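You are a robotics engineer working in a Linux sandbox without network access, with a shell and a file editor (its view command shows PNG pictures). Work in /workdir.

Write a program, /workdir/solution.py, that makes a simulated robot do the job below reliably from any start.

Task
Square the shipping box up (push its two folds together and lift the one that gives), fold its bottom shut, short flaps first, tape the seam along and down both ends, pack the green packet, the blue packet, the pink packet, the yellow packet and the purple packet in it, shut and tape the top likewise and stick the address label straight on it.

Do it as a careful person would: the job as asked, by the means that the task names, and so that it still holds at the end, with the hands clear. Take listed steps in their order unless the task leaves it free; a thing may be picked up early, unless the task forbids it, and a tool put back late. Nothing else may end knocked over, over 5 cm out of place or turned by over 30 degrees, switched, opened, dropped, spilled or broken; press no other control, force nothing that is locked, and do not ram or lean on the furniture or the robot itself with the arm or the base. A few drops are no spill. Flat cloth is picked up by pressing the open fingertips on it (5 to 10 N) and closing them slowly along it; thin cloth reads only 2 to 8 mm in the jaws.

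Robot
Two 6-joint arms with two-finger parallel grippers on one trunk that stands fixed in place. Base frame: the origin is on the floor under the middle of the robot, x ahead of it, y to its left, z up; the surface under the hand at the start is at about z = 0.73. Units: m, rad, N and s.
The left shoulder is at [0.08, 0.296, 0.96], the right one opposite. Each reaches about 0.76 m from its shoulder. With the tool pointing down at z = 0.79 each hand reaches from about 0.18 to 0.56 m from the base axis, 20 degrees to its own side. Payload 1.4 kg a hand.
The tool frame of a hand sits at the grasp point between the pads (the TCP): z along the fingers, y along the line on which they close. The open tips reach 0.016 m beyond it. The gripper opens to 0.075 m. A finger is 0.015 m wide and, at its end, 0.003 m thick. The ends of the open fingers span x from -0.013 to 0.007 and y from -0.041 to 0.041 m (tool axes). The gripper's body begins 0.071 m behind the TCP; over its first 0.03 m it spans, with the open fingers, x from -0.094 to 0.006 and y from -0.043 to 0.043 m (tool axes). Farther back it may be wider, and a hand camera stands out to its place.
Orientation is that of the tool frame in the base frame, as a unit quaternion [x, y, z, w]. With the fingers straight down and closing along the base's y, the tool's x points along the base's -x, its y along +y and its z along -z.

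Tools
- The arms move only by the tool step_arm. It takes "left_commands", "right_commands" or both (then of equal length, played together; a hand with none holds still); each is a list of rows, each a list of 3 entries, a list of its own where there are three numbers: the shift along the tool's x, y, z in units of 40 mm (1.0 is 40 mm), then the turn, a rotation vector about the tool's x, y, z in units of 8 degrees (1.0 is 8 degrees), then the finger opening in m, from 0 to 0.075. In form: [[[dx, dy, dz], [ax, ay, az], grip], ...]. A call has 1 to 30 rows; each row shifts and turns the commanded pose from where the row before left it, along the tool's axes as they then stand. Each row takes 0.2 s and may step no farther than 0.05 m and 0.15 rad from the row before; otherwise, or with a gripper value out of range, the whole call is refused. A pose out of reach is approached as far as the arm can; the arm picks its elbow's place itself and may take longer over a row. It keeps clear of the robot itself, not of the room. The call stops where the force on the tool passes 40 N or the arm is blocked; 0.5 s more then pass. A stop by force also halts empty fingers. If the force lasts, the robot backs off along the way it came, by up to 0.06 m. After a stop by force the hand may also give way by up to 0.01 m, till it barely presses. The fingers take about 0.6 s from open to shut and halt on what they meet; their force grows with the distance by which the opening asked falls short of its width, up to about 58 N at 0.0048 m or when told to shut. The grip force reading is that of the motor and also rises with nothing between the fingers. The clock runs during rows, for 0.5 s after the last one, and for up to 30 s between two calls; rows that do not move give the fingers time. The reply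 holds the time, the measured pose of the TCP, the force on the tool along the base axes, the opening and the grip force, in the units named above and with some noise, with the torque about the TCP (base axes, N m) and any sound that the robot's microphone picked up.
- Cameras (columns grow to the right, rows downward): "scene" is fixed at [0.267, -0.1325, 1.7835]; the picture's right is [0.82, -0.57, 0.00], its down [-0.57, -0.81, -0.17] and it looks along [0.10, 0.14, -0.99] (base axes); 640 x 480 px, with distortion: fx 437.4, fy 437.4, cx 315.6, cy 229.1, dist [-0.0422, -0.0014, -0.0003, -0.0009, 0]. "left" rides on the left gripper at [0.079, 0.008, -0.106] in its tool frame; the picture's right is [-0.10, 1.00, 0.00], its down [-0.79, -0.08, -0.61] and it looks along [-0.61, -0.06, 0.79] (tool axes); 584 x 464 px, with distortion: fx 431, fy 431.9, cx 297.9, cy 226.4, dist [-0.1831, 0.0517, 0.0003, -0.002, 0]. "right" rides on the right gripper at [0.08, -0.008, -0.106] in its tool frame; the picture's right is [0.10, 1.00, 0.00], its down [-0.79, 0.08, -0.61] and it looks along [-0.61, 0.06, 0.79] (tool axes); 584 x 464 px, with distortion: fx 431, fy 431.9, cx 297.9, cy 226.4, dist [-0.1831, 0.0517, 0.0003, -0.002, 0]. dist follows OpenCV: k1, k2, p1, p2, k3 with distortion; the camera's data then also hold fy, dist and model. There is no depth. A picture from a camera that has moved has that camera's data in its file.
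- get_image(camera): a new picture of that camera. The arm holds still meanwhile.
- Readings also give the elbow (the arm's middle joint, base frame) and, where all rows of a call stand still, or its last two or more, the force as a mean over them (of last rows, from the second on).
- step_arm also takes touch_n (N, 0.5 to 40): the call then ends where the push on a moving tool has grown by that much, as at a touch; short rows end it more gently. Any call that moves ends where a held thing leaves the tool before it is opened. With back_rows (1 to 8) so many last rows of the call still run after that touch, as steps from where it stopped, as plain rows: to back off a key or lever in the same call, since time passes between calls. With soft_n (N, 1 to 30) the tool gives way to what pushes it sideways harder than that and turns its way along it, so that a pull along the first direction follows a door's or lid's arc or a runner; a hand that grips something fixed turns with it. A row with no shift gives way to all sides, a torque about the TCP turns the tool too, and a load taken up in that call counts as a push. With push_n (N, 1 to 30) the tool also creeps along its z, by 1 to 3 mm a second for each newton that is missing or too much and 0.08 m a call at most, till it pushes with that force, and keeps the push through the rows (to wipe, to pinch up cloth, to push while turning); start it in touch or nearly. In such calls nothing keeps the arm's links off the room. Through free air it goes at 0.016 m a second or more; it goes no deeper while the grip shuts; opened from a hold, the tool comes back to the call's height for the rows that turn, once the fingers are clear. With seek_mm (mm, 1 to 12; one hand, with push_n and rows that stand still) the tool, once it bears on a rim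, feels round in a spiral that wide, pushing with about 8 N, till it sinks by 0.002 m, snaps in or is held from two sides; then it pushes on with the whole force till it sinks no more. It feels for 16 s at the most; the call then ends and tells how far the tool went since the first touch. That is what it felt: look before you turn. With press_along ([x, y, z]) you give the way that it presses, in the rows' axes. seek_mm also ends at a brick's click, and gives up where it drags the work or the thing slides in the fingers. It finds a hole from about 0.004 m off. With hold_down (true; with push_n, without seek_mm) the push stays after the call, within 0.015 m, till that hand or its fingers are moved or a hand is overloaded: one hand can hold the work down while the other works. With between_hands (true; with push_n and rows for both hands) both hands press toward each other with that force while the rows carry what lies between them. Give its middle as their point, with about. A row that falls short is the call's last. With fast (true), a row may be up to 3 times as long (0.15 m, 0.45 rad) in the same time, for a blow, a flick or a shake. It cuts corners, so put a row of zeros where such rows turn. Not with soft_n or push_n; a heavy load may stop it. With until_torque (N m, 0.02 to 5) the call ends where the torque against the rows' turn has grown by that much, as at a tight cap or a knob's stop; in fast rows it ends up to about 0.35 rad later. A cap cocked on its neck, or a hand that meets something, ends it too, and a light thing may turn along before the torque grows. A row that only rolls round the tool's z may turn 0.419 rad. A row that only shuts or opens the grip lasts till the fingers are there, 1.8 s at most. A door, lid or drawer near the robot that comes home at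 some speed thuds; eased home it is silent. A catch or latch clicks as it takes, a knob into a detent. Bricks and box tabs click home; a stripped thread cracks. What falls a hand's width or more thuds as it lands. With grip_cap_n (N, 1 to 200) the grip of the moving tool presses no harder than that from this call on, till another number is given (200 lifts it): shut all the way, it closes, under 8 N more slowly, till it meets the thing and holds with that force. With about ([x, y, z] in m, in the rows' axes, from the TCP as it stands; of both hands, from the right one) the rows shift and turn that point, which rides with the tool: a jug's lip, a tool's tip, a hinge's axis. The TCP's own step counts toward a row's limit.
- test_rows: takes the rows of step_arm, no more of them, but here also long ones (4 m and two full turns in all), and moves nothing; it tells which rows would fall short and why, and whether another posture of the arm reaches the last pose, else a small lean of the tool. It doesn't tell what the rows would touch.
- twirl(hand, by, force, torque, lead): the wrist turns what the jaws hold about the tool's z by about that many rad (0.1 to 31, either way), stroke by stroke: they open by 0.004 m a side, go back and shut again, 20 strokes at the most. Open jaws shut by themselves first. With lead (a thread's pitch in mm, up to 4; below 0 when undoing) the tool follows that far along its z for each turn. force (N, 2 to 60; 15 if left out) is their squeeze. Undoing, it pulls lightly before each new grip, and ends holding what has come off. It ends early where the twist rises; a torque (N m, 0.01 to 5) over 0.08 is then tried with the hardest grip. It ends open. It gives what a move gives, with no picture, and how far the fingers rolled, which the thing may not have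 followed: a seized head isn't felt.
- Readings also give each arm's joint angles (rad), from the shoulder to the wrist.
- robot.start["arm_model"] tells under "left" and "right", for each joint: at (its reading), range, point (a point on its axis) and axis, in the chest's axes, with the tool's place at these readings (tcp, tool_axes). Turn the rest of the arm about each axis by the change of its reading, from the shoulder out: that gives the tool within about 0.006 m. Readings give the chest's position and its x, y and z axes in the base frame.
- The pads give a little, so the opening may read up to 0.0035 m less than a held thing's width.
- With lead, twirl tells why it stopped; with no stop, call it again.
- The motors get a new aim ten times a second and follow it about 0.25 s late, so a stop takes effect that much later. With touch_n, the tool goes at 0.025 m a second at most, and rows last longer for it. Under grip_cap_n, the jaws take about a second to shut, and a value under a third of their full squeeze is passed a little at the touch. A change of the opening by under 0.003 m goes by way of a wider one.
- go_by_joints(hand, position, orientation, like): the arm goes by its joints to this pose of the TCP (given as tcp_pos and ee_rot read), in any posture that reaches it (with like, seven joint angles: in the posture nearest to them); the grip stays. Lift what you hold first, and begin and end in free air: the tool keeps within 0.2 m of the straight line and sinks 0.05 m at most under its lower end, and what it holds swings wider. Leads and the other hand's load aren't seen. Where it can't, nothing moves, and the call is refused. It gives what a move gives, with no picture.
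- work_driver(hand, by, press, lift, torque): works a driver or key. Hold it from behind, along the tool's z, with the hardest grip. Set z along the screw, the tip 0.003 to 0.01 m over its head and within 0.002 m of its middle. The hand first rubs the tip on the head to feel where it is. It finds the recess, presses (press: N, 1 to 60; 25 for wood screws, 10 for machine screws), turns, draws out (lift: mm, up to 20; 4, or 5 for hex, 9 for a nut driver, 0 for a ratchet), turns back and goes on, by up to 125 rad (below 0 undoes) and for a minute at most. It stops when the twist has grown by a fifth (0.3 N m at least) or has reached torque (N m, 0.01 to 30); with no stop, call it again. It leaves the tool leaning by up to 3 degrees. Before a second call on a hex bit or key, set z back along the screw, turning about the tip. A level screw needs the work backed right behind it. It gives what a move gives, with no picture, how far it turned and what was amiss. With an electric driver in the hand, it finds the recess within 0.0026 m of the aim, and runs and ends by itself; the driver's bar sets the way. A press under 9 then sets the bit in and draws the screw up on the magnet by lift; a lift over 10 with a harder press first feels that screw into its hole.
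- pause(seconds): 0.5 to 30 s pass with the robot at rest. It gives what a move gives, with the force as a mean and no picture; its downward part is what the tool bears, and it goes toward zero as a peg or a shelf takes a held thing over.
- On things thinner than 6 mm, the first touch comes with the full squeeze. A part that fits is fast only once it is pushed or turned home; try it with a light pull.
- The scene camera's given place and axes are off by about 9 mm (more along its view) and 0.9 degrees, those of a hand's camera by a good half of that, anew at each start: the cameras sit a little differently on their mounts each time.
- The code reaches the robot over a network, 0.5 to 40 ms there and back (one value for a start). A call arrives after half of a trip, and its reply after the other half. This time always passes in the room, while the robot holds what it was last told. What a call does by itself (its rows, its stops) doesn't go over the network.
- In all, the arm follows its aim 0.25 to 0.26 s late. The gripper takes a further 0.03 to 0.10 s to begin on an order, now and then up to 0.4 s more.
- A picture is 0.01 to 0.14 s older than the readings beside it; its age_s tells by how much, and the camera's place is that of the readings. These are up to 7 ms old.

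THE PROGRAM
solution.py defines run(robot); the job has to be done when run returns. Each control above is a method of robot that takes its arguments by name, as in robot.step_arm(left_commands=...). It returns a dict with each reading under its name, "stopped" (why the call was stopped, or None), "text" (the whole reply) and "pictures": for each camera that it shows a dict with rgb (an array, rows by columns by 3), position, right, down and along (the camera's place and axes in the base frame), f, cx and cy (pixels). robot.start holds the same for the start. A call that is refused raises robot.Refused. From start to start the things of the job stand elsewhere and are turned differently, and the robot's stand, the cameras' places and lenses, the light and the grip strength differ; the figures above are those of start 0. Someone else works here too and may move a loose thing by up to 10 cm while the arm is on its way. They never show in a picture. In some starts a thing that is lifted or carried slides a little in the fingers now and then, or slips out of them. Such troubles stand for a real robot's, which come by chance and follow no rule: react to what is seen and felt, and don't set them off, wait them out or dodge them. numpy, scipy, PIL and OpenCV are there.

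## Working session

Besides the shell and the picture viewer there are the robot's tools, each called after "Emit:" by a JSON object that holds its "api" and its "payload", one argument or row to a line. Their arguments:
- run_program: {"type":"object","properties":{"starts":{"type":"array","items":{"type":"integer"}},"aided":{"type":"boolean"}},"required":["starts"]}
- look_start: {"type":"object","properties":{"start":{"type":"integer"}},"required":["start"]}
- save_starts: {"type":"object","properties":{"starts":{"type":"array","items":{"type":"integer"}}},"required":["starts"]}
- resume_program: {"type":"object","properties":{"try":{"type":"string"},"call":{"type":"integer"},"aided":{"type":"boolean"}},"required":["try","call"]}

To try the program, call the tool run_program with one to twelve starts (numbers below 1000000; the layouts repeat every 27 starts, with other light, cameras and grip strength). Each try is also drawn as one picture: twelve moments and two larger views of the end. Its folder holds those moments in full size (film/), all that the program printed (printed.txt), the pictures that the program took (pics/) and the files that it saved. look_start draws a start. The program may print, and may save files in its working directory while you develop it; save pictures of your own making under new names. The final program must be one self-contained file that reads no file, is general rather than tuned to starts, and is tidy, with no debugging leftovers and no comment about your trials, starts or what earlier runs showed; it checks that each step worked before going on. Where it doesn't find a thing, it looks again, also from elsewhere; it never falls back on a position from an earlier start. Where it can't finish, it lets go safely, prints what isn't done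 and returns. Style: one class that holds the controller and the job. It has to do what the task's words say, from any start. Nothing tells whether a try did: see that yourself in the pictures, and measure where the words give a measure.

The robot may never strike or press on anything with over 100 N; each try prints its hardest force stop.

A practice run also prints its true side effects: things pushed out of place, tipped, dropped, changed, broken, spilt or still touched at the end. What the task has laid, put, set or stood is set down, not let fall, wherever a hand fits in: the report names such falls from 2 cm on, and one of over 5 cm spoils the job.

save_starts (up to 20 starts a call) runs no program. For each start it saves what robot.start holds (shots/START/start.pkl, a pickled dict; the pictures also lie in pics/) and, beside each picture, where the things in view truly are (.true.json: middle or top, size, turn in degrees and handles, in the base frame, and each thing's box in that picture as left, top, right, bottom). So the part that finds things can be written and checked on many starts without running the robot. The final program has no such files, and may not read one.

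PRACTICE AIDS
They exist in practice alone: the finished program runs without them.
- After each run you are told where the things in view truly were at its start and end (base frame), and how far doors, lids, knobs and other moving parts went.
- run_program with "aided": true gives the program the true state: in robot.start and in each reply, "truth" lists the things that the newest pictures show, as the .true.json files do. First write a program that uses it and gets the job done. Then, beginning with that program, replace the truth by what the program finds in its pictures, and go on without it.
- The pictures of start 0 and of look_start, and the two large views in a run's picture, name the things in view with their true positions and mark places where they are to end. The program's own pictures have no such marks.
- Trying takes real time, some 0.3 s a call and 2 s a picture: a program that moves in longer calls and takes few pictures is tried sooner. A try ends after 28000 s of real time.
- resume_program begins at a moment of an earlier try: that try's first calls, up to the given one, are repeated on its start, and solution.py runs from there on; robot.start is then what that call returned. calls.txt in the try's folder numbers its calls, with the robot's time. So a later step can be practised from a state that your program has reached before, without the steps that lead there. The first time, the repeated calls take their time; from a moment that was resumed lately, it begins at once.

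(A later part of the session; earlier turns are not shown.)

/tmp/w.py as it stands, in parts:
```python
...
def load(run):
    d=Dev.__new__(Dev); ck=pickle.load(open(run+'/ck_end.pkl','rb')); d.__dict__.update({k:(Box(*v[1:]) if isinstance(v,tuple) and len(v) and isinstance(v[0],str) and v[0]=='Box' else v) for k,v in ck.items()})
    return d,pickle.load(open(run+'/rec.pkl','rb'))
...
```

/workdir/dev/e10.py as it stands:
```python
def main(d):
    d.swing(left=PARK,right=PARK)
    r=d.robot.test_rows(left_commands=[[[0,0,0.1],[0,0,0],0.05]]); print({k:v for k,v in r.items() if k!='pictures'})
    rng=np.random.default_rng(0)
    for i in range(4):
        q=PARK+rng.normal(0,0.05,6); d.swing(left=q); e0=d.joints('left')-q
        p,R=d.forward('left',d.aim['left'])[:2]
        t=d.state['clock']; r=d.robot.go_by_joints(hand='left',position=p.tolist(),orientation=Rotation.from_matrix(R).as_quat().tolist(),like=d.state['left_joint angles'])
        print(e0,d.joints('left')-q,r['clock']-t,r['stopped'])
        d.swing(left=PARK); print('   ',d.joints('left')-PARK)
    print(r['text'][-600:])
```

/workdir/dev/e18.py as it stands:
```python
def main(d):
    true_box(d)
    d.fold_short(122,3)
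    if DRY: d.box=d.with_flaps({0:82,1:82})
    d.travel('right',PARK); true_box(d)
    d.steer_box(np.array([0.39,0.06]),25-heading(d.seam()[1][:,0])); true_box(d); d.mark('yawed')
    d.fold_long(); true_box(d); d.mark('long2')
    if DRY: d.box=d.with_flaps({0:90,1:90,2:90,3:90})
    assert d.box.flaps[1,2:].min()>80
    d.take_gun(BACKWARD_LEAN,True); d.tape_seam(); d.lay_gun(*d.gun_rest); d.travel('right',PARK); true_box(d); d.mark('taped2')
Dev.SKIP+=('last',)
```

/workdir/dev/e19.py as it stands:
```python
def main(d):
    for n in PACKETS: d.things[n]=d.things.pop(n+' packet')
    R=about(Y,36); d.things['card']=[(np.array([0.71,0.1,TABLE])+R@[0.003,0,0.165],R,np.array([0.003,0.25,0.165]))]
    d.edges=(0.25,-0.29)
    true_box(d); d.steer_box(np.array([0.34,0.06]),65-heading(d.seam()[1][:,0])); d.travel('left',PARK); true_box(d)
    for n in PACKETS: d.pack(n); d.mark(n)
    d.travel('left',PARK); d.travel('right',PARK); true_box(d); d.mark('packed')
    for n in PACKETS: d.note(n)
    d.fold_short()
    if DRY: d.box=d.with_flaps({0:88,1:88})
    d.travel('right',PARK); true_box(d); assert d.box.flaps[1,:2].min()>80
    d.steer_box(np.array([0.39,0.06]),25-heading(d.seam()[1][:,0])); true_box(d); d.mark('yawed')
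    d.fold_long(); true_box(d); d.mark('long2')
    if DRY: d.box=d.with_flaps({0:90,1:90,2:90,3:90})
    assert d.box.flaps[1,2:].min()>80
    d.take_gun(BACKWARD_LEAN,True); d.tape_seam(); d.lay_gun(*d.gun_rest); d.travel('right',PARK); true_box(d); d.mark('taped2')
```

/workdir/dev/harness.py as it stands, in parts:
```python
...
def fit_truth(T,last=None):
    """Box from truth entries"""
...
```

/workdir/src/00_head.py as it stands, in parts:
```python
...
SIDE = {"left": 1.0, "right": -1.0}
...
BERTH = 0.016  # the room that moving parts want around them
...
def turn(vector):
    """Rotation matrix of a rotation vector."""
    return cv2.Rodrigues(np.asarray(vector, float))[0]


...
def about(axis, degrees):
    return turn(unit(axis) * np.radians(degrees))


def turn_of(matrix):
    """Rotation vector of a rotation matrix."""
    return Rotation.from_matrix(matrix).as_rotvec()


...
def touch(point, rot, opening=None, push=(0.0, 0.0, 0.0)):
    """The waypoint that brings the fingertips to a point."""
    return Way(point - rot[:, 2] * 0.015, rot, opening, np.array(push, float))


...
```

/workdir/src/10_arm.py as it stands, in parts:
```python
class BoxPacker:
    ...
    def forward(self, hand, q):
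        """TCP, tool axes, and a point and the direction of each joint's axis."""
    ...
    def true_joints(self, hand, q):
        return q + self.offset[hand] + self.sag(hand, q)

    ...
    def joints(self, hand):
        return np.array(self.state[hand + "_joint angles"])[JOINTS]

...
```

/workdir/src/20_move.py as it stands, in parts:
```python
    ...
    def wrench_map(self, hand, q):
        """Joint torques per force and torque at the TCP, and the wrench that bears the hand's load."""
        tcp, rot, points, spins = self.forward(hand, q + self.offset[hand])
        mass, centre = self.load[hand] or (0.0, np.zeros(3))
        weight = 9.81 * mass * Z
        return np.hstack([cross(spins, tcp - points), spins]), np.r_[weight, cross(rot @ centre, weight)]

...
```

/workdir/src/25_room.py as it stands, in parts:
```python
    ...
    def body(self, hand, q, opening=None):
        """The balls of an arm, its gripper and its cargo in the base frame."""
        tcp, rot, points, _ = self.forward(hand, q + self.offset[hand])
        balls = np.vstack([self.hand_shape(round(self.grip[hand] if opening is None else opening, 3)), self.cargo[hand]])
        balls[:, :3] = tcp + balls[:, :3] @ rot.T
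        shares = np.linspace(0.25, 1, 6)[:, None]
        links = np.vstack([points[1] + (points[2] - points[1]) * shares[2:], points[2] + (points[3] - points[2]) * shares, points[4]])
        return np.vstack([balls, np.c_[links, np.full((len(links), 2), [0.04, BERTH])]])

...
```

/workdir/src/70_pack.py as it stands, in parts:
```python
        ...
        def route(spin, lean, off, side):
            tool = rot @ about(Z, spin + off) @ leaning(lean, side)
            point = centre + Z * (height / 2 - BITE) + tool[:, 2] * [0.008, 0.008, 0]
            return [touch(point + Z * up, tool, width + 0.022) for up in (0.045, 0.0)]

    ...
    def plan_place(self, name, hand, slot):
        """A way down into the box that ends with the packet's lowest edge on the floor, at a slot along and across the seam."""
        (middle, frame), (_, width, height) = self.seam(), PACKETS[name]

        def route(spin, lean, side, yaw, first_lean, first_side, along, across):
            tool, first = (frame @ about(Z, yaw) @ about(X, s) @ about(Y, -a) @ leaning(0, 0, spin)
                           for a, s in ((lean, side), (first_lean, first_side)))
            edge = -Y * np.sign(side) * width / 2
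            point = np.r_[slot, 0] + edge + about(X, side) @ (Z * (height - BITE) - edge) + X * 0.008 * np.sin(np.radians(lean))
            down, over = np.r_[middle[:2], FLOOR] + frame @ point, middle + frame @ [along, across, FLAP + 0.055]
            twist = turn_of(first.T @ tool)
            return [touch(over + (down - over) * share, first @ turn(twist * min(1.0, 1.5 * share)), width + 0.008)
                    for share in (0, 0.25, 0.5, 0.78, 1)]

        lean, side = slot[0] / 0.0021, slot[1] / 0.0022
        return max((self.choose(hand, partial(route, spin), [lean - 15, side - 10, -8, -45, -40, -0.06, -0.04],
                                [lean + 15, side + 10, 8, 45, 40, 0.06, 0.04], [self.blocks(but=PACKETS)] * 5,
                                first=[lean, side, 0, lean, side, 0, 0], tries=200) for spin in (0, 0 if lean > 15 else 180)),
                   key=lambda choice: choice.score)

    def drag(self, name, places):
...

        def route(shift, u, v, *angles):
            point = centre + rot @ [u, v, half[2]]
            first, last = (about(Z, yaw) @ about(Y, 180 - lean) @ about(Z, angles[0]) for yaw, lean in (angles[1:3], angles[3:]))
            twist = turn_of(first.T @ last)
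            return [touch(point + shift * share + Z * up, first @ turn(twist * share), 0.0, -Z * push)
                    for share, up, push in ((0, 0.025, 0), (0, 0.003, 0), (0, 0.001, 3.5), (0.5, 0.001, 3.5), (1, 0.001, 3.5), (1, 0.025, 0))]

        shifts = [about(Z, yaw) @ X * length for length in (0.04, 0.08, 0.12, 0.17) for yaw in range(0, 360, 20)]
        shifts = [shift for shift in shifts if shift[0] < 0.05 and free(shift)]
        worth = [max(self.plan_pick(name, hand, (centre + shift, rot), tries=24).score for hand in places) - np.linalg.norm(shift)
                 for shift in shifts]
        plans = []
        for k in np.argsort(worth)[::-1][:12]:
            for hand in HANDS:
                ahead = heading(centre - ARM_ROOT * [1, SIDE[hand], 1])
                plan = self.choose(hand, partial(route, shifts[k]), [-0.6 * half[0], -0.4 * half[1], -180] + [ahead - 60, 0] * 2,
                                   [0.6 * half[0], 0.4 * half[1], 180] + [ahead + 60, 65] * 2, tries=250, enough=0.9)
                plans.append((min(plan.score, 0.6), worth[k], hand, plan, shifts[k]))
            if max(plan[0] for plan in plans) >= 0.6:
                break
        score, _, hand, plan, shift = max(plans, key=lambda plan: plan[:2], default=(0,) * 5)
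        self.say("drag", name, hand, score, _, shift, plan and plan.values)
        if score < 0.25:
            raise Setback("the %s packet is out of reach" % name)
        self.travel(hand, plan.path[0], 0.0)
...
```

```bash
cd /workdir; python3 - <<'EOF'
p='/workdir/src/70_pack.py'; s=open(p).read()
s=s.replace("first=[lean, side, 0, lean, side, 0, 0], tries=200) for spin in (0, 0 if lean > 15 else 180)),","first=[lean, side, 0, lean, side, 0, 0], tries=250, cost=np.r_[[0.002] * 5, 0.3, 0.3])\n                    for spin in (0, 0 if lean > 15 else 180)),")
s=s.replace("""        def route(shift, u, v, *angles):
            point = centre + rot @ [u, v, half[2]]
            first, last = (about(Z, yaw) @ about(Y, 180 - lean) @ about(Z, angles[0]) for yaw, lean in (angles[1:3], angles[3:]))
            twist = turn_of(first.T @ last)
            return [touch(point + shift * share + Z * up, first @ turn(twist * share), 0.0, -Z * push)
""","""        def route(shift, u, v, spin, yaw, lean, last_lean):
            point = centre + rot @ [u, v, half[2]]
            return [touch(point + shift * share + Z * up, about(Z, yaw) @ about(Y, 180 - lean - (last_lean - lean) * share) @ about(Z, spin),
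                          0.0, -Z * push)
""")
s=s.replace("""[-0.6 * half[0], -0.4 * half[1], -180] + [ahead - 60, 0] * 2,
                                   [0.6 * half[0], 0.4 * half[1], 180] + [ahead + 60, 65] * 2, tries=250, enough=0.9)""","""[-0.6 * half[0], -0.4 * half[1], -180, ahead - 60, 0, 0],
                                   [0.6 * half[0], 0.4 * half[1], 180, ahead + 60, 65, 65], tries=250, cost=np.array([4, 8, 0, 0, 0, 0]))""")
open(p,'w').write(s)
EOF
python3 dev/mk.py dev/e19.py runs/043_start9/ck_steered.pkl; python3 dev/dry.py 9 resume | tail -3; grep -v '|' /tmp/dry/log.txt | grep -v 'tilt\|MARK' | cut -c1-200 | head -9
```

```text
resume at call 136
Setback: the roller didn't get onto the box

dry: 230 s, 234 calls
#137 steer left 1.0 [0. 0.]
#145 pack green left 0.9497878943839109 [ 0.1904  0.5381 -4.695 ] 0.9353900957864327 [-6.2214 25.196  -1.6023 -5.329   2.6385  0.0009  0.0244]
#155 pack blue left 0.9108058343952954 [ 0.4913 -1.0329 -8.2556] 0.9895897949498894 [ -2.5511 -25.8205   0.6001  -5.2743 -26.4276  -0.0004   0.0081]
#165 pack pink left 1.0 [40.9007  0.      0.    ] 0.9040656139352523 [40.9007 14.4396 -1.1535 25.6082 -4.3815  0.0546  0.0301]
#175 pack yellow right -0.2117034964165328 [-33.1822 -16.1907  12.    ] 0.94081402953478 [-4.643  -3.6715 -0.9889 11.8808 -5.3803 -0.0121 -0.0004]
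#175 drag yellow right 0.6 0.7861221923838015 [-0.1302  0.1093  0.    ] [  0.0001  -0.0003 -59.474   25.8921  31.1701  14.7682]
#178 pack yellow right 0.984973526432571 [-3.2353 -0.2948  0.3846] 0.94081402953478 [-4.643  -3.6715 -0.9889 11.8808 -5.3803 -0.0121 -0.0004]
#188 pack purple right 0.6087471837747985 [-31.7495  -2.0787   9.8463] 0.9399988605163743 [ 43.7301 -13.4204  -3.2354  32.2627 -16.9855   0.06    -0.009 ]
#202 short (np.float64(1.0), array([162.5679,  10.3727,  46.7202,  43.1063,  21.4473, -15.2936,   8.5864,  -5.9575])) (np.float64(1.0), array([146.2014,  28.3998,  45.1138,  34.0646,  22.8397, -21.729
```

Emit:
{"api": "resume_program", "payload": {
  "try": "runs/043_start9",
  "call": 136,
  "aided": true
}}

```text
start 9: the program ran to its end; ended at 509 s after 73 calls; force stops 0; side effects: blue packet was let fall 3 cm into its place; picture: runs/046_start9/film.png
truly, at the start (base frame, m): shipping box middle [0.415, 0.185, 0.732], turned -90.0 degrees; green packet middle [0.61, 0.27, 0.746], turned -87.0 degrees; shipping box inside top [0.37, 0.185, 0.818], turned -90.0 degrees; blue packet middle [0.61, 0.15, 0.745], turned -92.0 degrees; pink packet middle [0.654, 0.033, 0.742], turned -7.0 degrees; yellow packet middle [0.651, -0.132, 0.744], turned -78.0 degrees; purple packet middle [0.391, -0.2, 0.742], turned 75.0 degrees; address label middle [0.48, -0.2, 0.805], turned -90.0 degrees; shipping box back bottom flap middle [0.321, 0.015, 0.742], turned to 0.0 degrees (shut 90.0, open 0.0); shipping box back wall middle [0.415, 0.015, 0.742], turned to 178.0 degrees (shut 90.0, open 0.0); shipping box left bottom flap middle [0.325, 0.22, 0.739], turned to 0.0 degrees (shut 90.0, open 0.0); shipping box back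 top flap middle [0.509, 0.015, 0.742], turned to 0.0 degrees (shut 90.0, open 0.0); label feeder middle [0.506, -0.2, 0.767], turned -90.0 degrees; shipping box front bottom flap middle [0.321, 0.185, 0.732], turned to 0.0 degrees (shut 90.0, open 0.0); shipping box left wall middle [0.415, 0.22, 0.739], turned to 2.0 degrees (shut 90.0, open 0.0); shipping box left top flap middle [0.505, 0.22, 0.739], turned to 0.0 degrees (shut 90.0, open 0.0)
truly, at the end (base frame, m): shipping box middle [0.277, 0.102, 0.782], turned 63.0 degrees; green packet middle [0.317, 0.056, 0.752], turned 62.0 degrees; blue packet middle [0.403, 0.028, 0.751], turned 63.0 degrees; pink packet middle [0.431, 0.103, 0.749], turned 63.0 degrees; yellow packet middle [0.358, 0.047, 0.774], turned 63.0 degrees; purple packet middle [0.388, 0.126, 0.76], turned 63.0 degrees; address label middle [0.48, -0.2, 0.805], turned -90.0 degrees; shipping box right top flap middle [0.391, 0.133, 0.842], turned to 73.2 degrees (shut 90.0, open 0.0); shipping box right wall middle [0.41, 0.17, 0.782], turned to 90.0 degrees (shut 90.0, open 0.0); shipping box front top flap middle [0.278, 0.101, 0.876], turned to 0.9 degrees (shut 90.0, open 0.0); shipping box back top flap middle [0.432, 0.022, 0.876], turned to -1.0 degrees (shut 90.0, open 0.0); shipping box right bottom flap middle [0.39, 0.132, 0.735], turned to 89.7 degrees (shut 90.0, open 0.0); shipping box back wall middle [0.432, 0.022, 0.782], turned to 90.0 degrees (shut 90.0, open 0.0); shipping box left top flap middle [0.317, -0.012, 0.847], turned to 65.1 degrees (shut 90.0, open 0.0); shipping box front bottom flap middle [0.316, 0.082, 0.732], turned to 90.0 degrees (shut 90.0, open 0.0); shipping box back bottom flap middle [0.393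, 0.042, 0.732], turned to 90.0 degrees (shut 90.0, open 0.0)
truly, parts that move: shipping box back bottom flap turns from 90 (shut) to 0 (open) degrees: 0 at the start, 0 to 90.1 on the way, 90 at the end; shipping box back wall turns from 90 (shut) to 0 (open) degrees: 178 at the start, 90 to 178 on the way, 90 at the end; shipping box left bottom flap turns from 90 (shut) to 0 (open) degrees: 0 at the start, 0 to 89.9 on the way, 89.7 at the end; shipping box back top flap turns from 90 (shut) to 0 (open) degrees: 0 at the start, -3.8 to 0.9 on the way, -1 at the end; shipping box front bottom flap turns from 90 (shut) to 0 (open) degrees: 0 at the start, 0 to 90.2 on the way, 90 at the end; shipping box left wall turns from 90 (shut) to 0 (open) degrees: 2 at the start, 2 to 90 on the way, 90 at the end; shipping box left top flap turns from 90 (shut) to 0 (open) degrees: 0 at the start, 0 to 109.2 on the way, 65.1 at the end; shipping box front top flap turns from 90 (shut) to 0 (open) degrees: 0.9 at the start, 0.9 to 1 on the way, 0.9 at the end
Traceback (most recent call last):
  File "solution.py", line 1284, in run
    try: main(d)
         ~~~~^^^
  File "solution.py", line 1385, in main
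    d.travel('right',PARK); true_box(d); assert d.box.flaps[1,:2].min()>80
                                                ^^^^^^^^^^^^^^^^^^^^^^^^^^
AssertionError
```

```bash
cd /workdir; cut -c1-170 runs/046_start9/log.txt | tail -150
```

```text
#137 BOX [0.369 0.14  0.782] a [-0.17 -0.98 -0.  ] h [ 0. -0.  1.] skew 90.0 [[90, 90, 90, 90], [0, 0, 1, 0]] err 0.5
#137 steer left 1.0 [0. 0.]
#138 301.9 |l [0.287 0.154 0.958] e[ 1.4 -1.2 -0.9] 0.6d F[-0.4  0.4  0.7] g39.5/0  
#139 303.2 |l [0.284 0.154 0.911] e[-1.1 -0.5 -3.1] 0.5d F[-0.1  0.4  0.8] g39.5/0  
#140 304.8 |l [0.284 0.154 0.91 ] e[-0.7 -0.9 -3.2] 0.3d F[-0.2  0.5  1.4] g2.4/60  
#141 306.3 |l [0.261 0.096 0.911] e[-1.4 -0.4 -3. ] 0.4d F[-0.2  0.8  2.1] g2.7/60  
#142 307.8 |l [0.26  0.095 0.911] e[-2.2 -1.2 -3.1] 0.2d F[-0.1  1.1  3. ] g39.4/0  
#143 309.0 |l [0.262 0.096 0.957] e[-0.5 -0.1 -1.3] 0.4d F[-0.1  0.8  2. ] g39.4/0  
#144 311.3 |l [0.271 0.393 1.068] e[ 1.4 -4.5 -3.2] 0.6d F[-1.3 -0.1  1.8] g39.4/0  
#145 BOX [0.339 0.062 0.782] a [-0.41 -0.91 -0.  ] h [-0. -0.  1.] skew 90.0 [[90, 90, 90, 90], [0, 0, 1, 0]] err 0.7
#145 pack green left 0.9497878943839109 [ 0.1904  0.5381 -4.695 ] 0.930372492780322 [-4.9203 24.0887 -0.226  -3.8065  2.4635 -0.0094  0.0393]
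#146 313.6 |r [ 0.265 -0.402  1.072] e[-2.6 -0.5 -2.6] 0.5d F[-0.3  0.   0.6] g0.2/41  
#147 316.8 |l [0.607 0.269 0.805] e[-2.2 -1.1  0.3] 0.2d F[-1.1  0.1  0.1] g71.5/0  
#148 318.2 |l [0.61 0.27 0.76] e[ 0.5 -0.1  0.3] 0.3d F[ 0.  -0.2 -0.4] g71.5/0  
#149 321.3 |l [0.608 0.268 0.754] e[-1.4 -1.5 -6.4] 0.6d F[-0.1  0.2  1.3] g51.1/18  
#150 322.4 |l [0.606 0.27  0.796] e[-2.9 -0.3 -8.7] 0.8d F[-1.1  0.3  2.9] g51.1/18  
#151 329.6 |l [0.299 0.07  0.984] e[-0.6  0.2 -6.2] 0.8d F[-0.4 -0.2  3.4] g51.1/18  
#151     green [ -7.  41. 239.] yaw -0 tilt 3 box [0.339 0.062 0.782] 
#152 332.0 |l [0.299 0.066 0.819] e[ 1.7 -3.6 -2.6] 1.1d F[-0.4  0.6  0.3] g51.1/18  
#152     green [-12.  42.  74.] yaw 1 tilt 19 box [0.339 0.061 0.782] 
#153 334.7 |l [0.334 0.033 0.788] e[ 39.1 -37.3  13.7] 12.9d F[ -4.4   4.5 -11.9] g51.4/7  the left forearm leant on something, up to 15 N
#153     green [-26.   1.  44.] yaw 2 tilt 12 box [0.347 0.059 0.792] 
#154 336.2 |l [0.332 0.035 0.789] e[ 37.5 -35.2  14.7] 12.3d F[-4.7  4.7 -9.4] g58.0/0  the left forearm leant on something, up to 15 N
#154     green [-27.  -0.  22.] yaw 2 tilt 6 box [0.344 0.06  0.789] 
#155 339.0 |l [0.3   0.069 0.989] e[ 0.8 -0.7 -1.3] 0.3d F[-0.4 -0.   1.5] g58.0/0  the left forearm leant on something, up to 13 N
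#155     green [-25.  11.  15.] yaw 2 tilt 4 box [0.341 0.062 0.782] 
#155 MARK green
#155 pack blue left 0.9166134510148548 [-2.49   -0.3488 -7.4172] 0.9817496905158389 [ -3.356  -25.7292   0.8757  -2.3902 -23.9993   0.0066   0.0092]
#156 341.3 |r [ 0.265 -0.402  1.072] e[-2.8 -1.1 -2.2] 0.4d F[-0.2  0.1  0.4] g0.2/41  
#157 348.7 |l [0.613 0.15  0.805] e[ 4.  -0.7  2.6] 1.2d F[-0.7  0.1 -0.1] g74.1/0  
#158 350.0 |l [0.609 0.151 0.757] e[-0.1  0.3 -0.5] 0.2d F[-0.3 -0.  -0.2] g74.1/0  
#159 353.1 |l [0.607 0.151 0.751] e[-2.4  0.7 -6.6] 0.7d F[-0.9  0.5  0.8] g53.0/17  
#160 354.5 |l [0.609 0.15  0.803] e[-0.4  0.1  0.3] 0.7d F[-0.9  0.4  0.5] g53.0/17  
#161 361.9 |l [0.329 0.073 0.985] e[-0.6 -1.4 -4.4] 0.4d F[-0.3  0.1  0.4] g52.6/17  
#161     blue [  7.  15. 242.] yaw -1 tilt 31 box [0.341 0.062 0.782] 
#162 364.5 |l [0.362 0.046 0.816] e[-2.8  1.5 -4.8] 0.7d F[ 0.5 -0.  -0.7] g52.6/18  
#162     blue [ -7. -28.  73.] yaw -2 tilt 32 box [0.341 0.062 0.783] 
#163 367.4 |l [0.386 0.03  0.789] e[11.6 -5.  15.6] 3.0d F[ 1.9 -1.4 -8.1] g53.7/6  
#163     blue [ -8. -54.  47.] yaw -1 tilt 36 box [0.343 0.06  0.782] 
#164 368.9 |l [0.382 0.03  0.778] e[ 7.5 -5.3  4.7] 1.6d F[-0.2 -0.1 -1.1] g60.3/0  
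#164     blue [ -8. -54.  14.] yaw -1 tilt 3 box [0.349 0.056 0.783] 
#165 371.9 |l [0.33  0.075 0.989] e[ 0.7  0.3 -0.5] 0.7d F[-1.4  0.5  1.2] g60.3/0  
#165     blue [ -9. -54.  14.] yaw -2 tilt 3 box [0.349 0.056 0.782] 
#165 MARK blue
#165 pack pink left 1.0 [40.7361  0.      0.    ] 0.90319926064435 [40.7361 12.4879 -0.2206 17.1105 -2.9529  0.0494  0.0082]
#166 374.1 |r [ 0.265 -0.402  1.072] e[-3.4 -0.9 -2. ] 0.5d F[0.  0.  0.2] g0.2/41  
#167 378.9 |l [0.647 0.033 0.792] e[-2.7 -0.2 -0.8] 0.6d F[ 0.8 -0.1 -1.1] g66.5/0  
#168 380.2 |l [0.649 0.033 0.749] e[-0.6 -1.   0.7] 0.3d F[ 1.5 -0.4 -1.2] g66.5/0  
#169 383.6 |l [0.65  0.033 0.747] e[ 0.3 -0.2 -1.1] 0.3d F[ 0.5 -0.3 -0.7] g43.0/18  
#170 384.7 |l [0.648 0.035 0.784] e[-1.5  1.4 -9.2] 0.6d F[-1.9  0.5  2.3] g43.0/18  
#171 389.5 |l [0.359 0.099 0.985] e[-1.7 -1.1 -4.7] 0.5d F[-0.4  0.3  2.1] g43.0/18  
#171     pink [ 48.  11. 240.] yaw -1 tilt 24 box [0.349 0.056 0.782] 
#172 391.8 |l [0.37  0.118 0.821] e[ 8.4 -7.5 11.6] 4.0d F[-0.5  2.2 -3.1] g43.0/18  the left forearm leant on something, up to 8 N
#172     pink [73. 10. 79.] yaw 1 tilt 8 box [0.349 0.055 0.782] 
#173 394.7 |l [0.419 0.086 0.787] e[ 57.4 -47.7  27. ] 17.7d F[-3.7  5.7 -7.9] g43.5/9  the left forearm leant on something, up to 15 N
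#173     pink [ 65. -43.  47.] yaw -0 tilt 8 box [0.359 0.05  0.797] 
#174 396.3 |l [0.419 0.086 0.787] e[ 57.  -47.5  27.3] 17.5d F[-4.3  6.2 -5.4] g51.4/0  the left forearm leant on something, up to 15 N
#174     pink [ 66. -44.  31.] yaw 4 tilt 26 box [0.359 0.051 0.797] 
#175 399.2 |l [0.361 0.099 0.988] e[ 0.2 -1.  -1.7] 0.2d F[-0.5  0.1  1.5] g51.4/0  the left forearm leant on something, up to 14 N
#175     pink [ 67. -45.  25.] yaw -1 tilt 24 box [0.349 0.055 0.782] 
#175 MARK pink
#175 pack yellow right -0.26266028029254207 [-35.     -17.954   10.5498] 0.9413951381380967 [-4.7076 -4.2902 -2.3793 15.0064  2.1052 -0.0024  0.0023]
#175 drag yellow right 0.6 0.7529671545662063 [-0.0919  0.0771  0.    ] [ -0.0003  -0.     -72.6145  -1.9173  32.535   20.2214]
#176 407.4 |r [ 0.644 -0.131  0.8  ] e[0.9 0.1 4.6] 0.5d F[ 0.1 -0.1 -0.3] g0.2/41  
#177 409.6 |r [ 0.641 -0.132  0.772] e[-1.7 -1.   0.2] 0.9d F[ 0.4  0.1 -4.9] g0.2/41  
#178 413.3 |r [ 0.554 -0.056  0.794] e[-0.2 -1.9 -3.4] 0.6d F[-0.4  0.5  1.6] g0.2/40  
#178 pack yellow right 0.9019656516272282 [ 5.5543 -0.9278  7.6732] 0.9413951381380967 [-4.7076 -4.2902 -2.3793 15.0064  2.1052 -0.0024  0.0023]
#179 415.9 |l [0.269 0.395 1.071] e[-0.5 -2.2 -0.8] 0.2d F[-0.   0.2  0.1] g51.4/0  
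#180 422.1 |r [ 0.563 -0.06   0.803] e[ 1.5 -1.4  2.2] 0.4d F[ 0.1  0.3 -0.8] g67.3/0  
#181 423.5 |r [ 0.562 -0.06   0.758] e[-0.  -1.4  2.4] 0.5d F[ 0.3  0.3 -1.6] g67.6/0  
#182 426.6 |r [ 0.562 -0.06   0.756] e[-0.4 -1.6  0.4] 0.6d F[ 0.5  0.3 -1.2] g46.7/18  
#183 427.7 |r [ 0.561 -0.061  0.796] e[-0.9 -2.8 -5.3] 0.9d F[-0.4 -0.3  1.5] g46.7/18  
#184 432.9 |r [0.344 0.047 0.987] e[-1.3 -3.5 -3.3] 0.8d F[-0.3 -0.   1. ] g46.8/18  
#184     yellow [ -8.   1. 236.] yaw -3 tilt 10 box [0.349 0.055 0.782] 
#185 435.2 |r [0.344 0.05  0.812] e[ 0.8 -0.1 -2.8] 0.4d F[-0.5 -0.4  0.9] g46.8/18  
#185     yellow [-10.  -0.  62.] yaw -4 tilt 15 box [0.349 0.055 0.783] 
#186 438.2 |r [0.344 0.05  0.784] e[ 1.2  1.9 19.6] 1.0d F[ 0.4 -0.4 -9.7] g47.0/4  the right forearm leant on something, up to 7 N
#186     yellow [-11.   1.  44.] yaw -3 tilt 4 box [0.349 0.055 0.782] 
#187 439.7 |r [0.346 0.051 0.784] e[ 3.   2.3 19.7] 1.3d F[ 0.1 -0.5 -6.5] g54.1/1  the right forearm leant on something, up to 5 N
#187     yellow [-10.  -0.  45.] yaw -2 tilt 37 box [0.349 0.055 0.782] 
#188 442.6 |r [0.344 0.051 0.989] e[-0.5  0.4 -0.9] 0.2d F[-0.  -0.2  1.2] g53.9/0  
#188     yellow [-11.  -7.  40.] yaw 1 tilt 47 box [0.349 0.055 0.782] 
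#188 MARK yellow
#188 pack purple right 0.8240615673369579 [ 42.1318 -15.3251  -9.8599] 0.9541580194567255 [ 41.8937 -12.9476  -1.2378  31.7325 -13.1437   0.06    -0.0126]
#189 445.0 |l [0.268 0.396 1.07 ] e[-1.4 -1.7 -1.4] 0.1d F[-0.  -0.   0.2] g51.4/0  
#190 451.6 |r [ 0.383 -0.205  0.792] e[-5.1 -1.7 -1.1] 1.7d F[ 4.3  2.5 -6.1] g71.5/0  
#191 452.9 |r [ 0.377 -0.203  0.748] e[-10.8   0.2   0.2] 1.4d F[ 4.4  2.5 -7.7] g71.3/0  
#192 456.3 |r [ 0.374 -0.201  0.747] e[-13.8   2.9  -1.5] 3.4d F[  6.1   2.7 -10.2] g49.5/18  
#193 457.4 |r [ 0.388 -0.203  0.791] e[-0.3  0.2 -2. ] 0.8d F[-0.6 -0.7  1.4] g49.5/18  
#194 464.0 |r [0.379 0.094 0.985] e[-2.1 -3.4 -3.4] 0.6d F[-0.4 -0.3  0.1] g49.5/18  
#194     purple [ 58. -10. 240.] yaw -0 tilt 16 box [0.349 0.055 0.782] 
#195 466.4 |r [0.395 0.103 0.807] e[-2.8 -3.3 -2.8] 1.0d F[ 1.2  1.  -1.2] g49.5/18  
#195     purple [ 74. -19.  65.] yaw 3 tilt 11 box [0.349 0.055 0.782] 
#196 469.3 |r [0.407 0.117 0.773] e[ 4.8  7.2 13.1] 2.1d F[ 1.8  1.5 -6.6] g49.6/4  
#196     purple [ 83. -21.  35.] yaw 0 tilt 13 box [0.354 0.062 0.782] 
#197 470.8 |r [0.407 0.116 0.77 ] e[4.7 6.  9.8] 1.8d F[ 0.9  0.5 -2. ] g57.8/0  
#197     purple [ 83. -19.  34.] yaw 0 tilt 27 box [0.354 0.062 0.782] 
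#198 473.8 |r [0.382 0.097 0.988] e[ 0.8 -0.4  0.5] 0.3d F[-0.1  0.2 -0.2] g57.8/0  
#198     purple [72. -7. 25.] yaw -2 tilt 38 box [0.354 0.062 0.782] 
#198 MARK purple
#199 474.5 |l [0.267 0.396 1.069] e[-1.8 -1.4 -2.1] 0.2d F[-0.1 -0.1  0.5] g51.4/0  
#200 478.2 |r [ 0.268 -0.4    1.075] e[0.1 1.5 0.8] 0.5d F[-0.  -0.1 -0.6] g57.8/0  
#201 BOX [0.354 0.062 0.782] a [-0.46 -0.89 -0.  ] h [ 0. -0.  1.] skew 90.0 [[90, 90, 90, 90], [0, 0, 1, -1]] err 0.8
#201 MARK packed
#201     green [-23.  28.  15.] yaw 1 tilt 4 box [0.354 0.062 0.782] 
#201     blue [ -9. -56.  14.] yaw -1 tilt 3 box [0.354 0.062 0.782] 
#201     pink [ 71. -47.  12.] yaw -2 tilt 0 box [0.354 0.062 0.782] 
#201     yellow [-11.  -8.  40.] yaw 0 tilt 47 box [0.354 0.062 0.782] 
#201     purple [72. -7. 25.] yaw -2 tilt 38 box [0.354 0.062 0.782] 
#201 short (np.float64(1.0), array([168.974 ,  10.953 ,  69.7549,  46.158 ,  23.2039,  -3.3428,  -8.7214,   6.3725])) (np.float64(1.0), array([141.9161,  32.6519,  40.   
#202 483.3 |r [ 0.28  -0.083  0.895] e[-1.  -2.1 -5.4] 0.9d F[ 1.3  2.4 -1.4] g0.1/45  
#203 487.2 |l [0.42  0.206 0.906] e[-0.2  2.   1.1] 0.8d F[-0.2 -1.2 -1.3] g0.0/46  
#204 489.5 |l [0.389 0.141 0.884] e[-1.2  2.  -1.5] 0.5d F[-2.7 -5.3 -2.7] g0.0/46 |r [ 0.316 -0.017  0.882] e[ 0.5 -1.3 -1.3] 0.6d F[ 1.8  4.6 -2.5] g0.1/45  
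#204 BOX [0.354 0.062 0.782] a [-0.46 -0.89  0.  ] h [ 0. -0.  1.] skew 90.0 [[90, 90, 90, 90], [50, 47, 1, -1]] err 0.7
#205 492.1 |l [0.391 0.114 0.809] e[ -3.6 -25.2  18. ] 6.1d F[ 3.2  5.7 -9.9] g0.0/46 |r [0.338 0.013 0.82 ] e[24.1 27.  29.2] 8.7d F[-1.1 -2.6 -9.2] g0.1/46  
#205 BOX [0.354 0.062 0.782] a [-0.46 -0.89  0.  ] h [-0.  0.  1.] skew 90.0 [[90, 90, 90, 90], [108, 120, 1, -1]] err 0.8
#206 502.6  
#206 BOX [0.354 0.062 0.782] a [-0.46 -0.89  0.  ] h [-0.  0.  1.] skew 90.0 [[90, 90, 90, 90], [109, 122, 1, -1]] err 0.8
#207 505.1 |l [0.39  0.14  0.884] e[-0.7  0.4 -1.5] 0.1d F[0.  0.4 0.6] g0.0/46 |r [ 0.315 -0.017  0.882] e[-0.2 -1.  -1.7] 0.4d F[ 0.4  0.4 -0.4] g0.1/45  
#207 BOX [0.354 0.062 0.782] a [-0.46 -0.89 -0.  ] h [ 0. -0.  1.] skew 90.0 [[90, 90, 90, 90], [65, 73, 1, -1]] err 0.7
#208 509.2 |r [ 0.268 -0.403  1.077] e[-0.3 -1.5  2.7] 0.5d F[ 0.   0.  -0.3] g0.1/44  
#209 BOX [0.354 0.062 0.782] a [-0.46 -0.89 -0.  ] h [-0. -0.  1.] skew 90.0 [[90, 90, 90, 90], [65, 73, 1, -1]] err 0.6
#209 Traceback (most recent call last):
  File "solution.py", line 1284, in run
    try: main(d)
         ~~~~^^^
  File "solution.py", line 1385, in main
    d.travel('right',PARK); true_box(d); assert d.box.flaps[1,:2].min()>80
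                                                ^^^^^^^^^^^^^^^^^^^^^^^^^^
AssertionError

#209 MARK end
```

View /workdir/runs/046_start9/film.png

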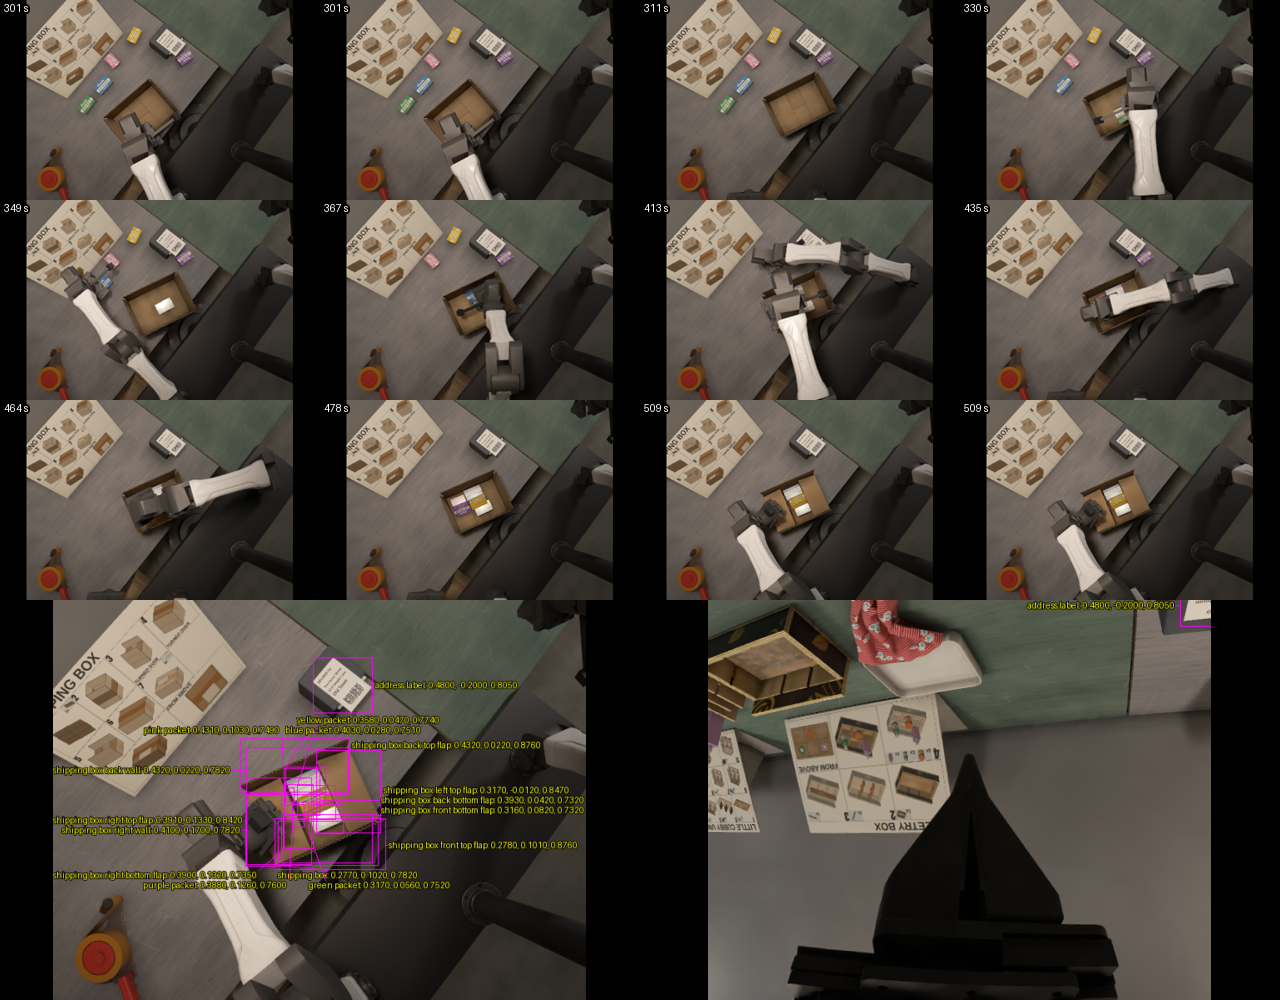

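```bash
cd /workdir; cat > /tmp/s.py <<'EOF'
exec(open('/tmp/w.py').read())
d,rec=load('runs/046_start9')[:2]
for r in rec:
    if r['n'] in (152,153,163,172,173,186,196):
        h='left' if 'left_commands' in r['kw'] else 'right'; d.state=r['reply']; q=d.joints(h); tcp,R,P,S=d.forward(h,d.true_joints(h,q))
        T={t['name'].replace('shipping box ',''):t for t in r['reply']['truth']}; b,_=fit_truth(T,d.box); F=b.rot*[-1,-1,1]; o=b.centre+b.rot[:,2]*0.1365
        print(r['n'],h,q.round(2),'tcp',((tcp-o)@F).round(3),'J5',((P[4]-o)@F).round(3),'axis',(S[4]@F).round(2),'J4',((P[3]-o)@F).round(3),'elbow',((P[2]-o)@F).round(3),'toolx',(R[:,0]@F).round(2))
EOF
cat /tmp/w.py; python3 /tmp/s.py
```

```text
import sys,pickle,re; sys.path.insert(0,'/workdir/dev')
import numpy as np
src=open('/workdir/solution.py').read(); G={}; exec(compile(src,'s','exec'),G); globals().update({k:v for k,v in G.items() if not k.startswith('__')})
def load(run):
    d=Dev.__new__(Dev); ck=pickle.load(open(run+'/ck_end.pkl','rb')); d.__dict__.update({k:(Box(*v[1:]) if isinstance(v,tuple) and len(v) and isinstance(v[0],str) and v[0]=='Box' else v) for k,v in ck.items()})
    return d,pickle.load(open(run+'/rec.pkl','rb'))
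if __name__=='__main__':
  for run,calls,pair in (('runs/036_start9',range(40,52),(0,1)),('runs/037_start9',(45,46,47,48),(0,1)),('runs/037_start9',(61,62,63),(2,3)),('runs/038_start9',(62,63),(2,3))):
    d,rec=load(run)
    for r in rec:
        if r['n'] not in calls or 'left_tcp_pos' not in r['reply']: continue
        d.state=r['reply']; d.aim=r['aim']; d.lead=r['lead']; d.goal=r['goal']
        T={t['name'].replace('shipping box ',''):t for t in r['reply']['truth']}
        d.box,_=fit_truth(T,d.box)
        for h in HANDS:
            q=d.joints(h); jac,ld=d.wrench_map(h,q); tq=STIFFNESS*(d.aim[h]-q-0.7*d.lead[h]); W=np.linalg.solve(jac,tq)
            i=d.side_for(h,pair); c,R,hf=d.panels(d.box)[4+i]; piv=c-R[:,1]*FLAP/2; p,Rt=d.pose(h)
            ax=np.cross(R[:,2],R[:,1]); M=(W[3:]+np.cross(p-piv,W[:3]))@ax
            B=d.body(h,q,r['more']['grip'][h] if 'more' in r else 0); loc=(B[:,:3]-piv)@R; m=(loc[:,1]<FLAP+0.004)&(loc[:,1]>0); k=np.argmin(np.where(m,loc[:,2],9))
            if np.linalg.norm(W[:3])>2: print(run[5:8],r['n'],h[0],'flap %.0f'%d.box.flaps[0,i],'M %.2f'%M,'F(along,away,out)',(W[:3]@R).round(1),'tip',((d.tips(h)-piv)@R*1000).round(0),'nearest',(loc[k]*1000).round(0))
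036 40 l flap 0 M -0.36 F(along,away,out) [ 1.7 -1.  -6.7] tip [ -5. -45.   3.] nearest [50. 87. 34.]
036 40 r flap 1 M -0.59 F(along,away,out) [-4.4 -1.1 -8.3] tip [ -7. -54.   2.] nearest [13. 25. 36.]
036 41 l flap 0 M -0.46 F(along,away,out) [ 5.2 -0.4  1.9] tip [ -3. -48.  31.] nearest [25. 89. 68.]
036 41 r flap 1 M -0.24 F(along,away,out) [2.2 0.7 0.2] tip [-11. -42.  27.] nearest [-25.  11.  46.]
036 43 l flap 0 M -0.08 F(along,away,out) [1.5 1.2 1.4] tip [ 1. 59. 25.] nearest [-2. 64. 23.]
036 43 r flap 1 M -0.21 F(along,away,out) [ 2.4  0.7 -0.2] tip [-11. -42.  27.] nearest [-26.  11.  46.]
036 44 l flap 0 M -0.12 F(along,away,out) [2.  1.6 2. ] tip [ 1. 59. 25.] nearest [-2. 63. 23.]
036 44 r flap 1 M 0.92 F(along,away,out) [-2.7  1.7 -1.8] tip [-10.  60.  28.] nearest [-17.  70.  25.]
036 45 l flap 37 M 0.73 F(along,away,out) [ 3.6  0.9 -5.5] tip [ 1. 59.  2.] nearest [-1. 62.  3.]
036 45 r flap 37 M 1.65 F(along,away,out) [-3.5  4.5 -6.9] tip [-13.  56.   2.] nearest [-9. 61.  4.]
036 46 l flap 84 M 0.62 F(along,away,out) [ 2.4  2.9 -6.5] tip [ 0. 60.  6.] nearest [ 2. 56.  7.]
036 46 r flap 80 M 1.26 F(along,away,out) [-1.9  5.6 -3.7] tip [-10.  58.   4.] nearest [-12.  57.   9.]
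036 47 l flap 125 M 0.42 F(along,away,out) [ 2.5  0.4 -1.4] tip [-1. 64.  8.] nearest [ 1. 60.  7.]
036 47 r flap 115 M -0.13 F(along,away,out) [ 1.1  0.2 -5. ] tip [-7. 62.  7.] nearest [-8. 59. 11.]
036 48 l flap 125 M 0.31 F(along,away,out) [ 1.8  0.4 -2. ] tip [-0. 63.  8.] nearest [ 1. 60.  7.]
036 48 r flap 115 M -0.11 F(along,away,out) [ 1.1  0.2 -5. ] tip [-7. 63.  7.] nearest [-8. 59. 11.]
036 49 l flap 75 M 0.01 F(along,away,out) [2.  0.3 0.6] tip [-5. 53. 30.] nearest [-5. 51. 31.]
036 49 r flap 68 M -1.18 F(along,away,out) [ 4.9 -3.4 -0.1] tip [-3. 53. 21.] nearest [-3. 54. 25.]
036 51 r flap 68 M 2.06 F(along,away,out) [-1.8  6.9  3. ] tip [ 84. 144.  64.] nearest [114.   8. 128.]
037 45 l flap 45 M 0.64 F(along,away,out) [ 1.2  0.5 -6.8] tip [-1. 59.  2.] nearest [-2. 59.  3.]
037 45 r flap 43 M 1.20 F(along,away,out) [-2.2  2.6 -7.4] tip [-1. 57.  1.] nearest [ 2. 61.  4.]
037 46 l flap 104 M 0.49 F(along,away,out) [ 1.7  1.7 -2.3] tip [-2. 58.  7.] nearest [ 2. 54.  7.]
037 46 r flap 101 M 0.19 F(along,away,out) [ 0.5  0.8 -4.5] tip [ 2. 57.  6.] nearest [-0. 55. 10.]
037 47 l flap 147 M 0.27 F(along,away,out) [ 2.1 -0.4 -2.1] tip [-4. 60.  7.] nearest [-3. 56.  5.]
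037 47 r flap 147 M 0.72 F(along,away,out) [-1.6  1.7 -1.2] tip [ 4. 58.  6.] nearest [ 4. 53.  8.]
037 48 l flap 147 M 0.23 F(along,away,out) [ 0.7 -0.2 -2.4] tip [-4. 61.  8.] nearest [-3. 57.  5.]
037 48 r flap 151 M 0.39 F(along,away,out) [-0.6  1.3 -2.1] tip [ 6. 58.  7.] nearest [ 6. 54.  8.]
037 61 l flap 33 M 0.64 F(along,away,out) [ 0.4  0.  -8.2] tip [73. 57.  2.] nearest [70. 60.  3.]
037 61 r flap 18 M 0.73 F(along,away,out) [-6.3  0.1 -6.9] tip [-46.  68. -26.] nearest [-24.  88. -53.]
037 62 l flap 90 M 0.82 F(along,away,out) [ 0.6  1.3 -5.8] tip [70. 78.  6.] nearest [70. 78.  8.]
037 62 r flap 13 M 0.66 F(along,away,out) [-13.3   4.4  -3. ] tip [-46.  56. -24.] nearest [-23.  74. -52.]
037 63 l flap 90 M 0.64 F(along,away,out) [-1.9  1.5 -5.7] tip [71. 83.  5.] nearest [70. 83.  7.]
037 63 r flap 12 M 0.74 F(along,away,out) [-5.6 -9.  -7.8] tip [-50.  24. -28.] nearest [-31.  42. -59.]
038 62 l flap 46 M 0.79 F(along,away,out) [ 1.2  3.  -7.7] tip [85. 53.  1.] nearest [90. 54.  3.]
038 62 r flap 15 M 0.58 F(along,away,out) [-1.6 -1.6 -9.7] tip [-89.  36.   0.] nearest [-94.  50.  -1.]
038 63 l flap 90 M 0.56 F(along,away,out) [ 0.2  1.5 -7. ] tip [ 84. 103.  -2.] nearest [99. 88.  8.]
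038 63 r flap 13 M 0.25 F(along,away,out) [-1.9 -3.1 -3.2] tip [-84. -22.  -0.] nearest [-88.   5.  -0.]
152 left [ 0.8   0.75  1.5   1.23  1.36 -1.22] tcp [-0.012  0.038 -0.1  ] J5 [-0.04  -0.028  0.056] axis [-0.34 -0.88 -0.34] J4 [-0.05  -0.051  0.126] elbow [0.032 0.162 0.234] toolx [ 1.    0.03 -0.09]
153 left [ 0.8   0.78  1.52  0.97  1.36 -1.22] tcp [-0.028  0.    -0.141] J5 [-0.043 -0.015  0.03 ] axis [-0.34 -0.94 -0.03] J4 [-0.047 -0.016  0.104] elbow [0.028 0.207 0.196] toolx [ 0.98  0.01 -0.17]
163 left [ 0.87  0.52  2.11  0.    1.75 -1.17] tcp [-0.008 -0.052 -0.13 ] J5 [-0.045  0.028  0.018] axis [-0.36 -0.81  0.46] J4 [-0.032  0.059  0.083] elbow [0.035 0.216 0.269] toolx [ 1.    0.   -0.05]
172 left [0.73 0.71 1.57 1.19 2.23 1.89] tcp [ 0.065  0.01  -0.098] J5 [-0.007 -0.014  0.057] axis [-0.23 -0.91 -0.33] J4 [-0.014 -0.038  0.126] elbow [0.041 0.18  0.241] toolx [-0.77  0.09 -0.63]
173 left [0.71 0.76 1.59 0.86 2.23 1.87] tcp [ 0.059 -0.039 -0.14 ] J5 [-0.004  0.003  0.015] axis [-0.23 -0.97  0.09] J4 [-0.007  0.01   0.088] elbow [0.042 0.24  0.179] toolx [-0.81 -0.15 -0.57]
186 right [ 0.94  1.15  0.84  1.22  1.67 -0.12] tcp [-0.007  0.003 -0.135] J5 [0.048 0.013 0.028] axis [-0.98  0.18  0.06] J4 [0.053 0.013 0.101] elbow [-0.191  0.058  0.148] toolx [-1.    0.05  0.07]
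196 right [ 0.92  0.83  1.7  -0.18  1.62 -0.28] tcp [ 0.073 -0.022 -0.145] J5 [-0.011  0.013  0.001] axis [-0.69  0.12 -0.71] J4 [-0.063  0.024  0.052] elbow [-0.248  0.061  0.22 ] toolx [-0.72 -0.15 -0.68]
```

```bash
cd /workdir
python3 - <<'EOF'
p='/workdir/src/25_room.py'; s=open(p).read()
s=s.replace("tcp, rot, points, _ = self.forward(hand, q + self.offset[hand])\n        balls = np.vstack([self.hand_shape","tcp, rot, points, spins = self.forward(hand, q + self.offset[hand])\n        balls = np.vstack([self.hand_shape")
s=s.replace("""        return np.vstack([balls, np.c_[links, np.full((len(links), 2), [0.04, BERTH])]])""","""        motor = points[[4, 4, 3]] + SIDE[hand] * spins[4] * [[0.035], [0.07], [0.045]]
        return np.vstack([balls, np.c_[links, np.full((len(links), 2), [0.04, BERTH])], np.c_[motor, np.full((3, 2), [0.033, BERTH])]])""")
open(p,'w').write(s)
EOF
sed -i 's/fold_short(122,3)/fold_short(130,10)/' dev/e18.py; python3 dev/mk.py dev/e18.py runs/043_start9/ck_steered.pkl; python3 dev/dry.py 9 resume | tail -3;  grep -v '|' /tmp/dry/log.txt | grep -v 'tilt\|MARK' | cut -c1-200 | head -9
```

```text
resume at call 136
Setback: the roller didn't get onto the box

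dry: 83 s, 168 calls
#137 short (np.float64(1.0), array([191.0806,   8.8936,  46.5771,  40.4821,  31.0925,  45.    ,   6.3875,  14.6776])) (np.float64(1.0), array([129.9589,  30.2803,  40.    ,  33.6661,  36.9466, -24.523
#142 23.4  
#145 steer left 1.0 [0. 0.]
#152 long 1.0 [120.1082 -31.9159  66.3037  56.182   27.4011 -20.841   22.0511 -20.7724] 1.0 [ 0.09   52.     45.084  67.2006 18.86  ]
#164 hold 0.9615795513806723 [ 0.0255 88.4968 32.2608]
#168 Traceback (most recent call last):
  File "solution.py", line 1285, in run
    try: main(d)
         ~~~~^^^
```

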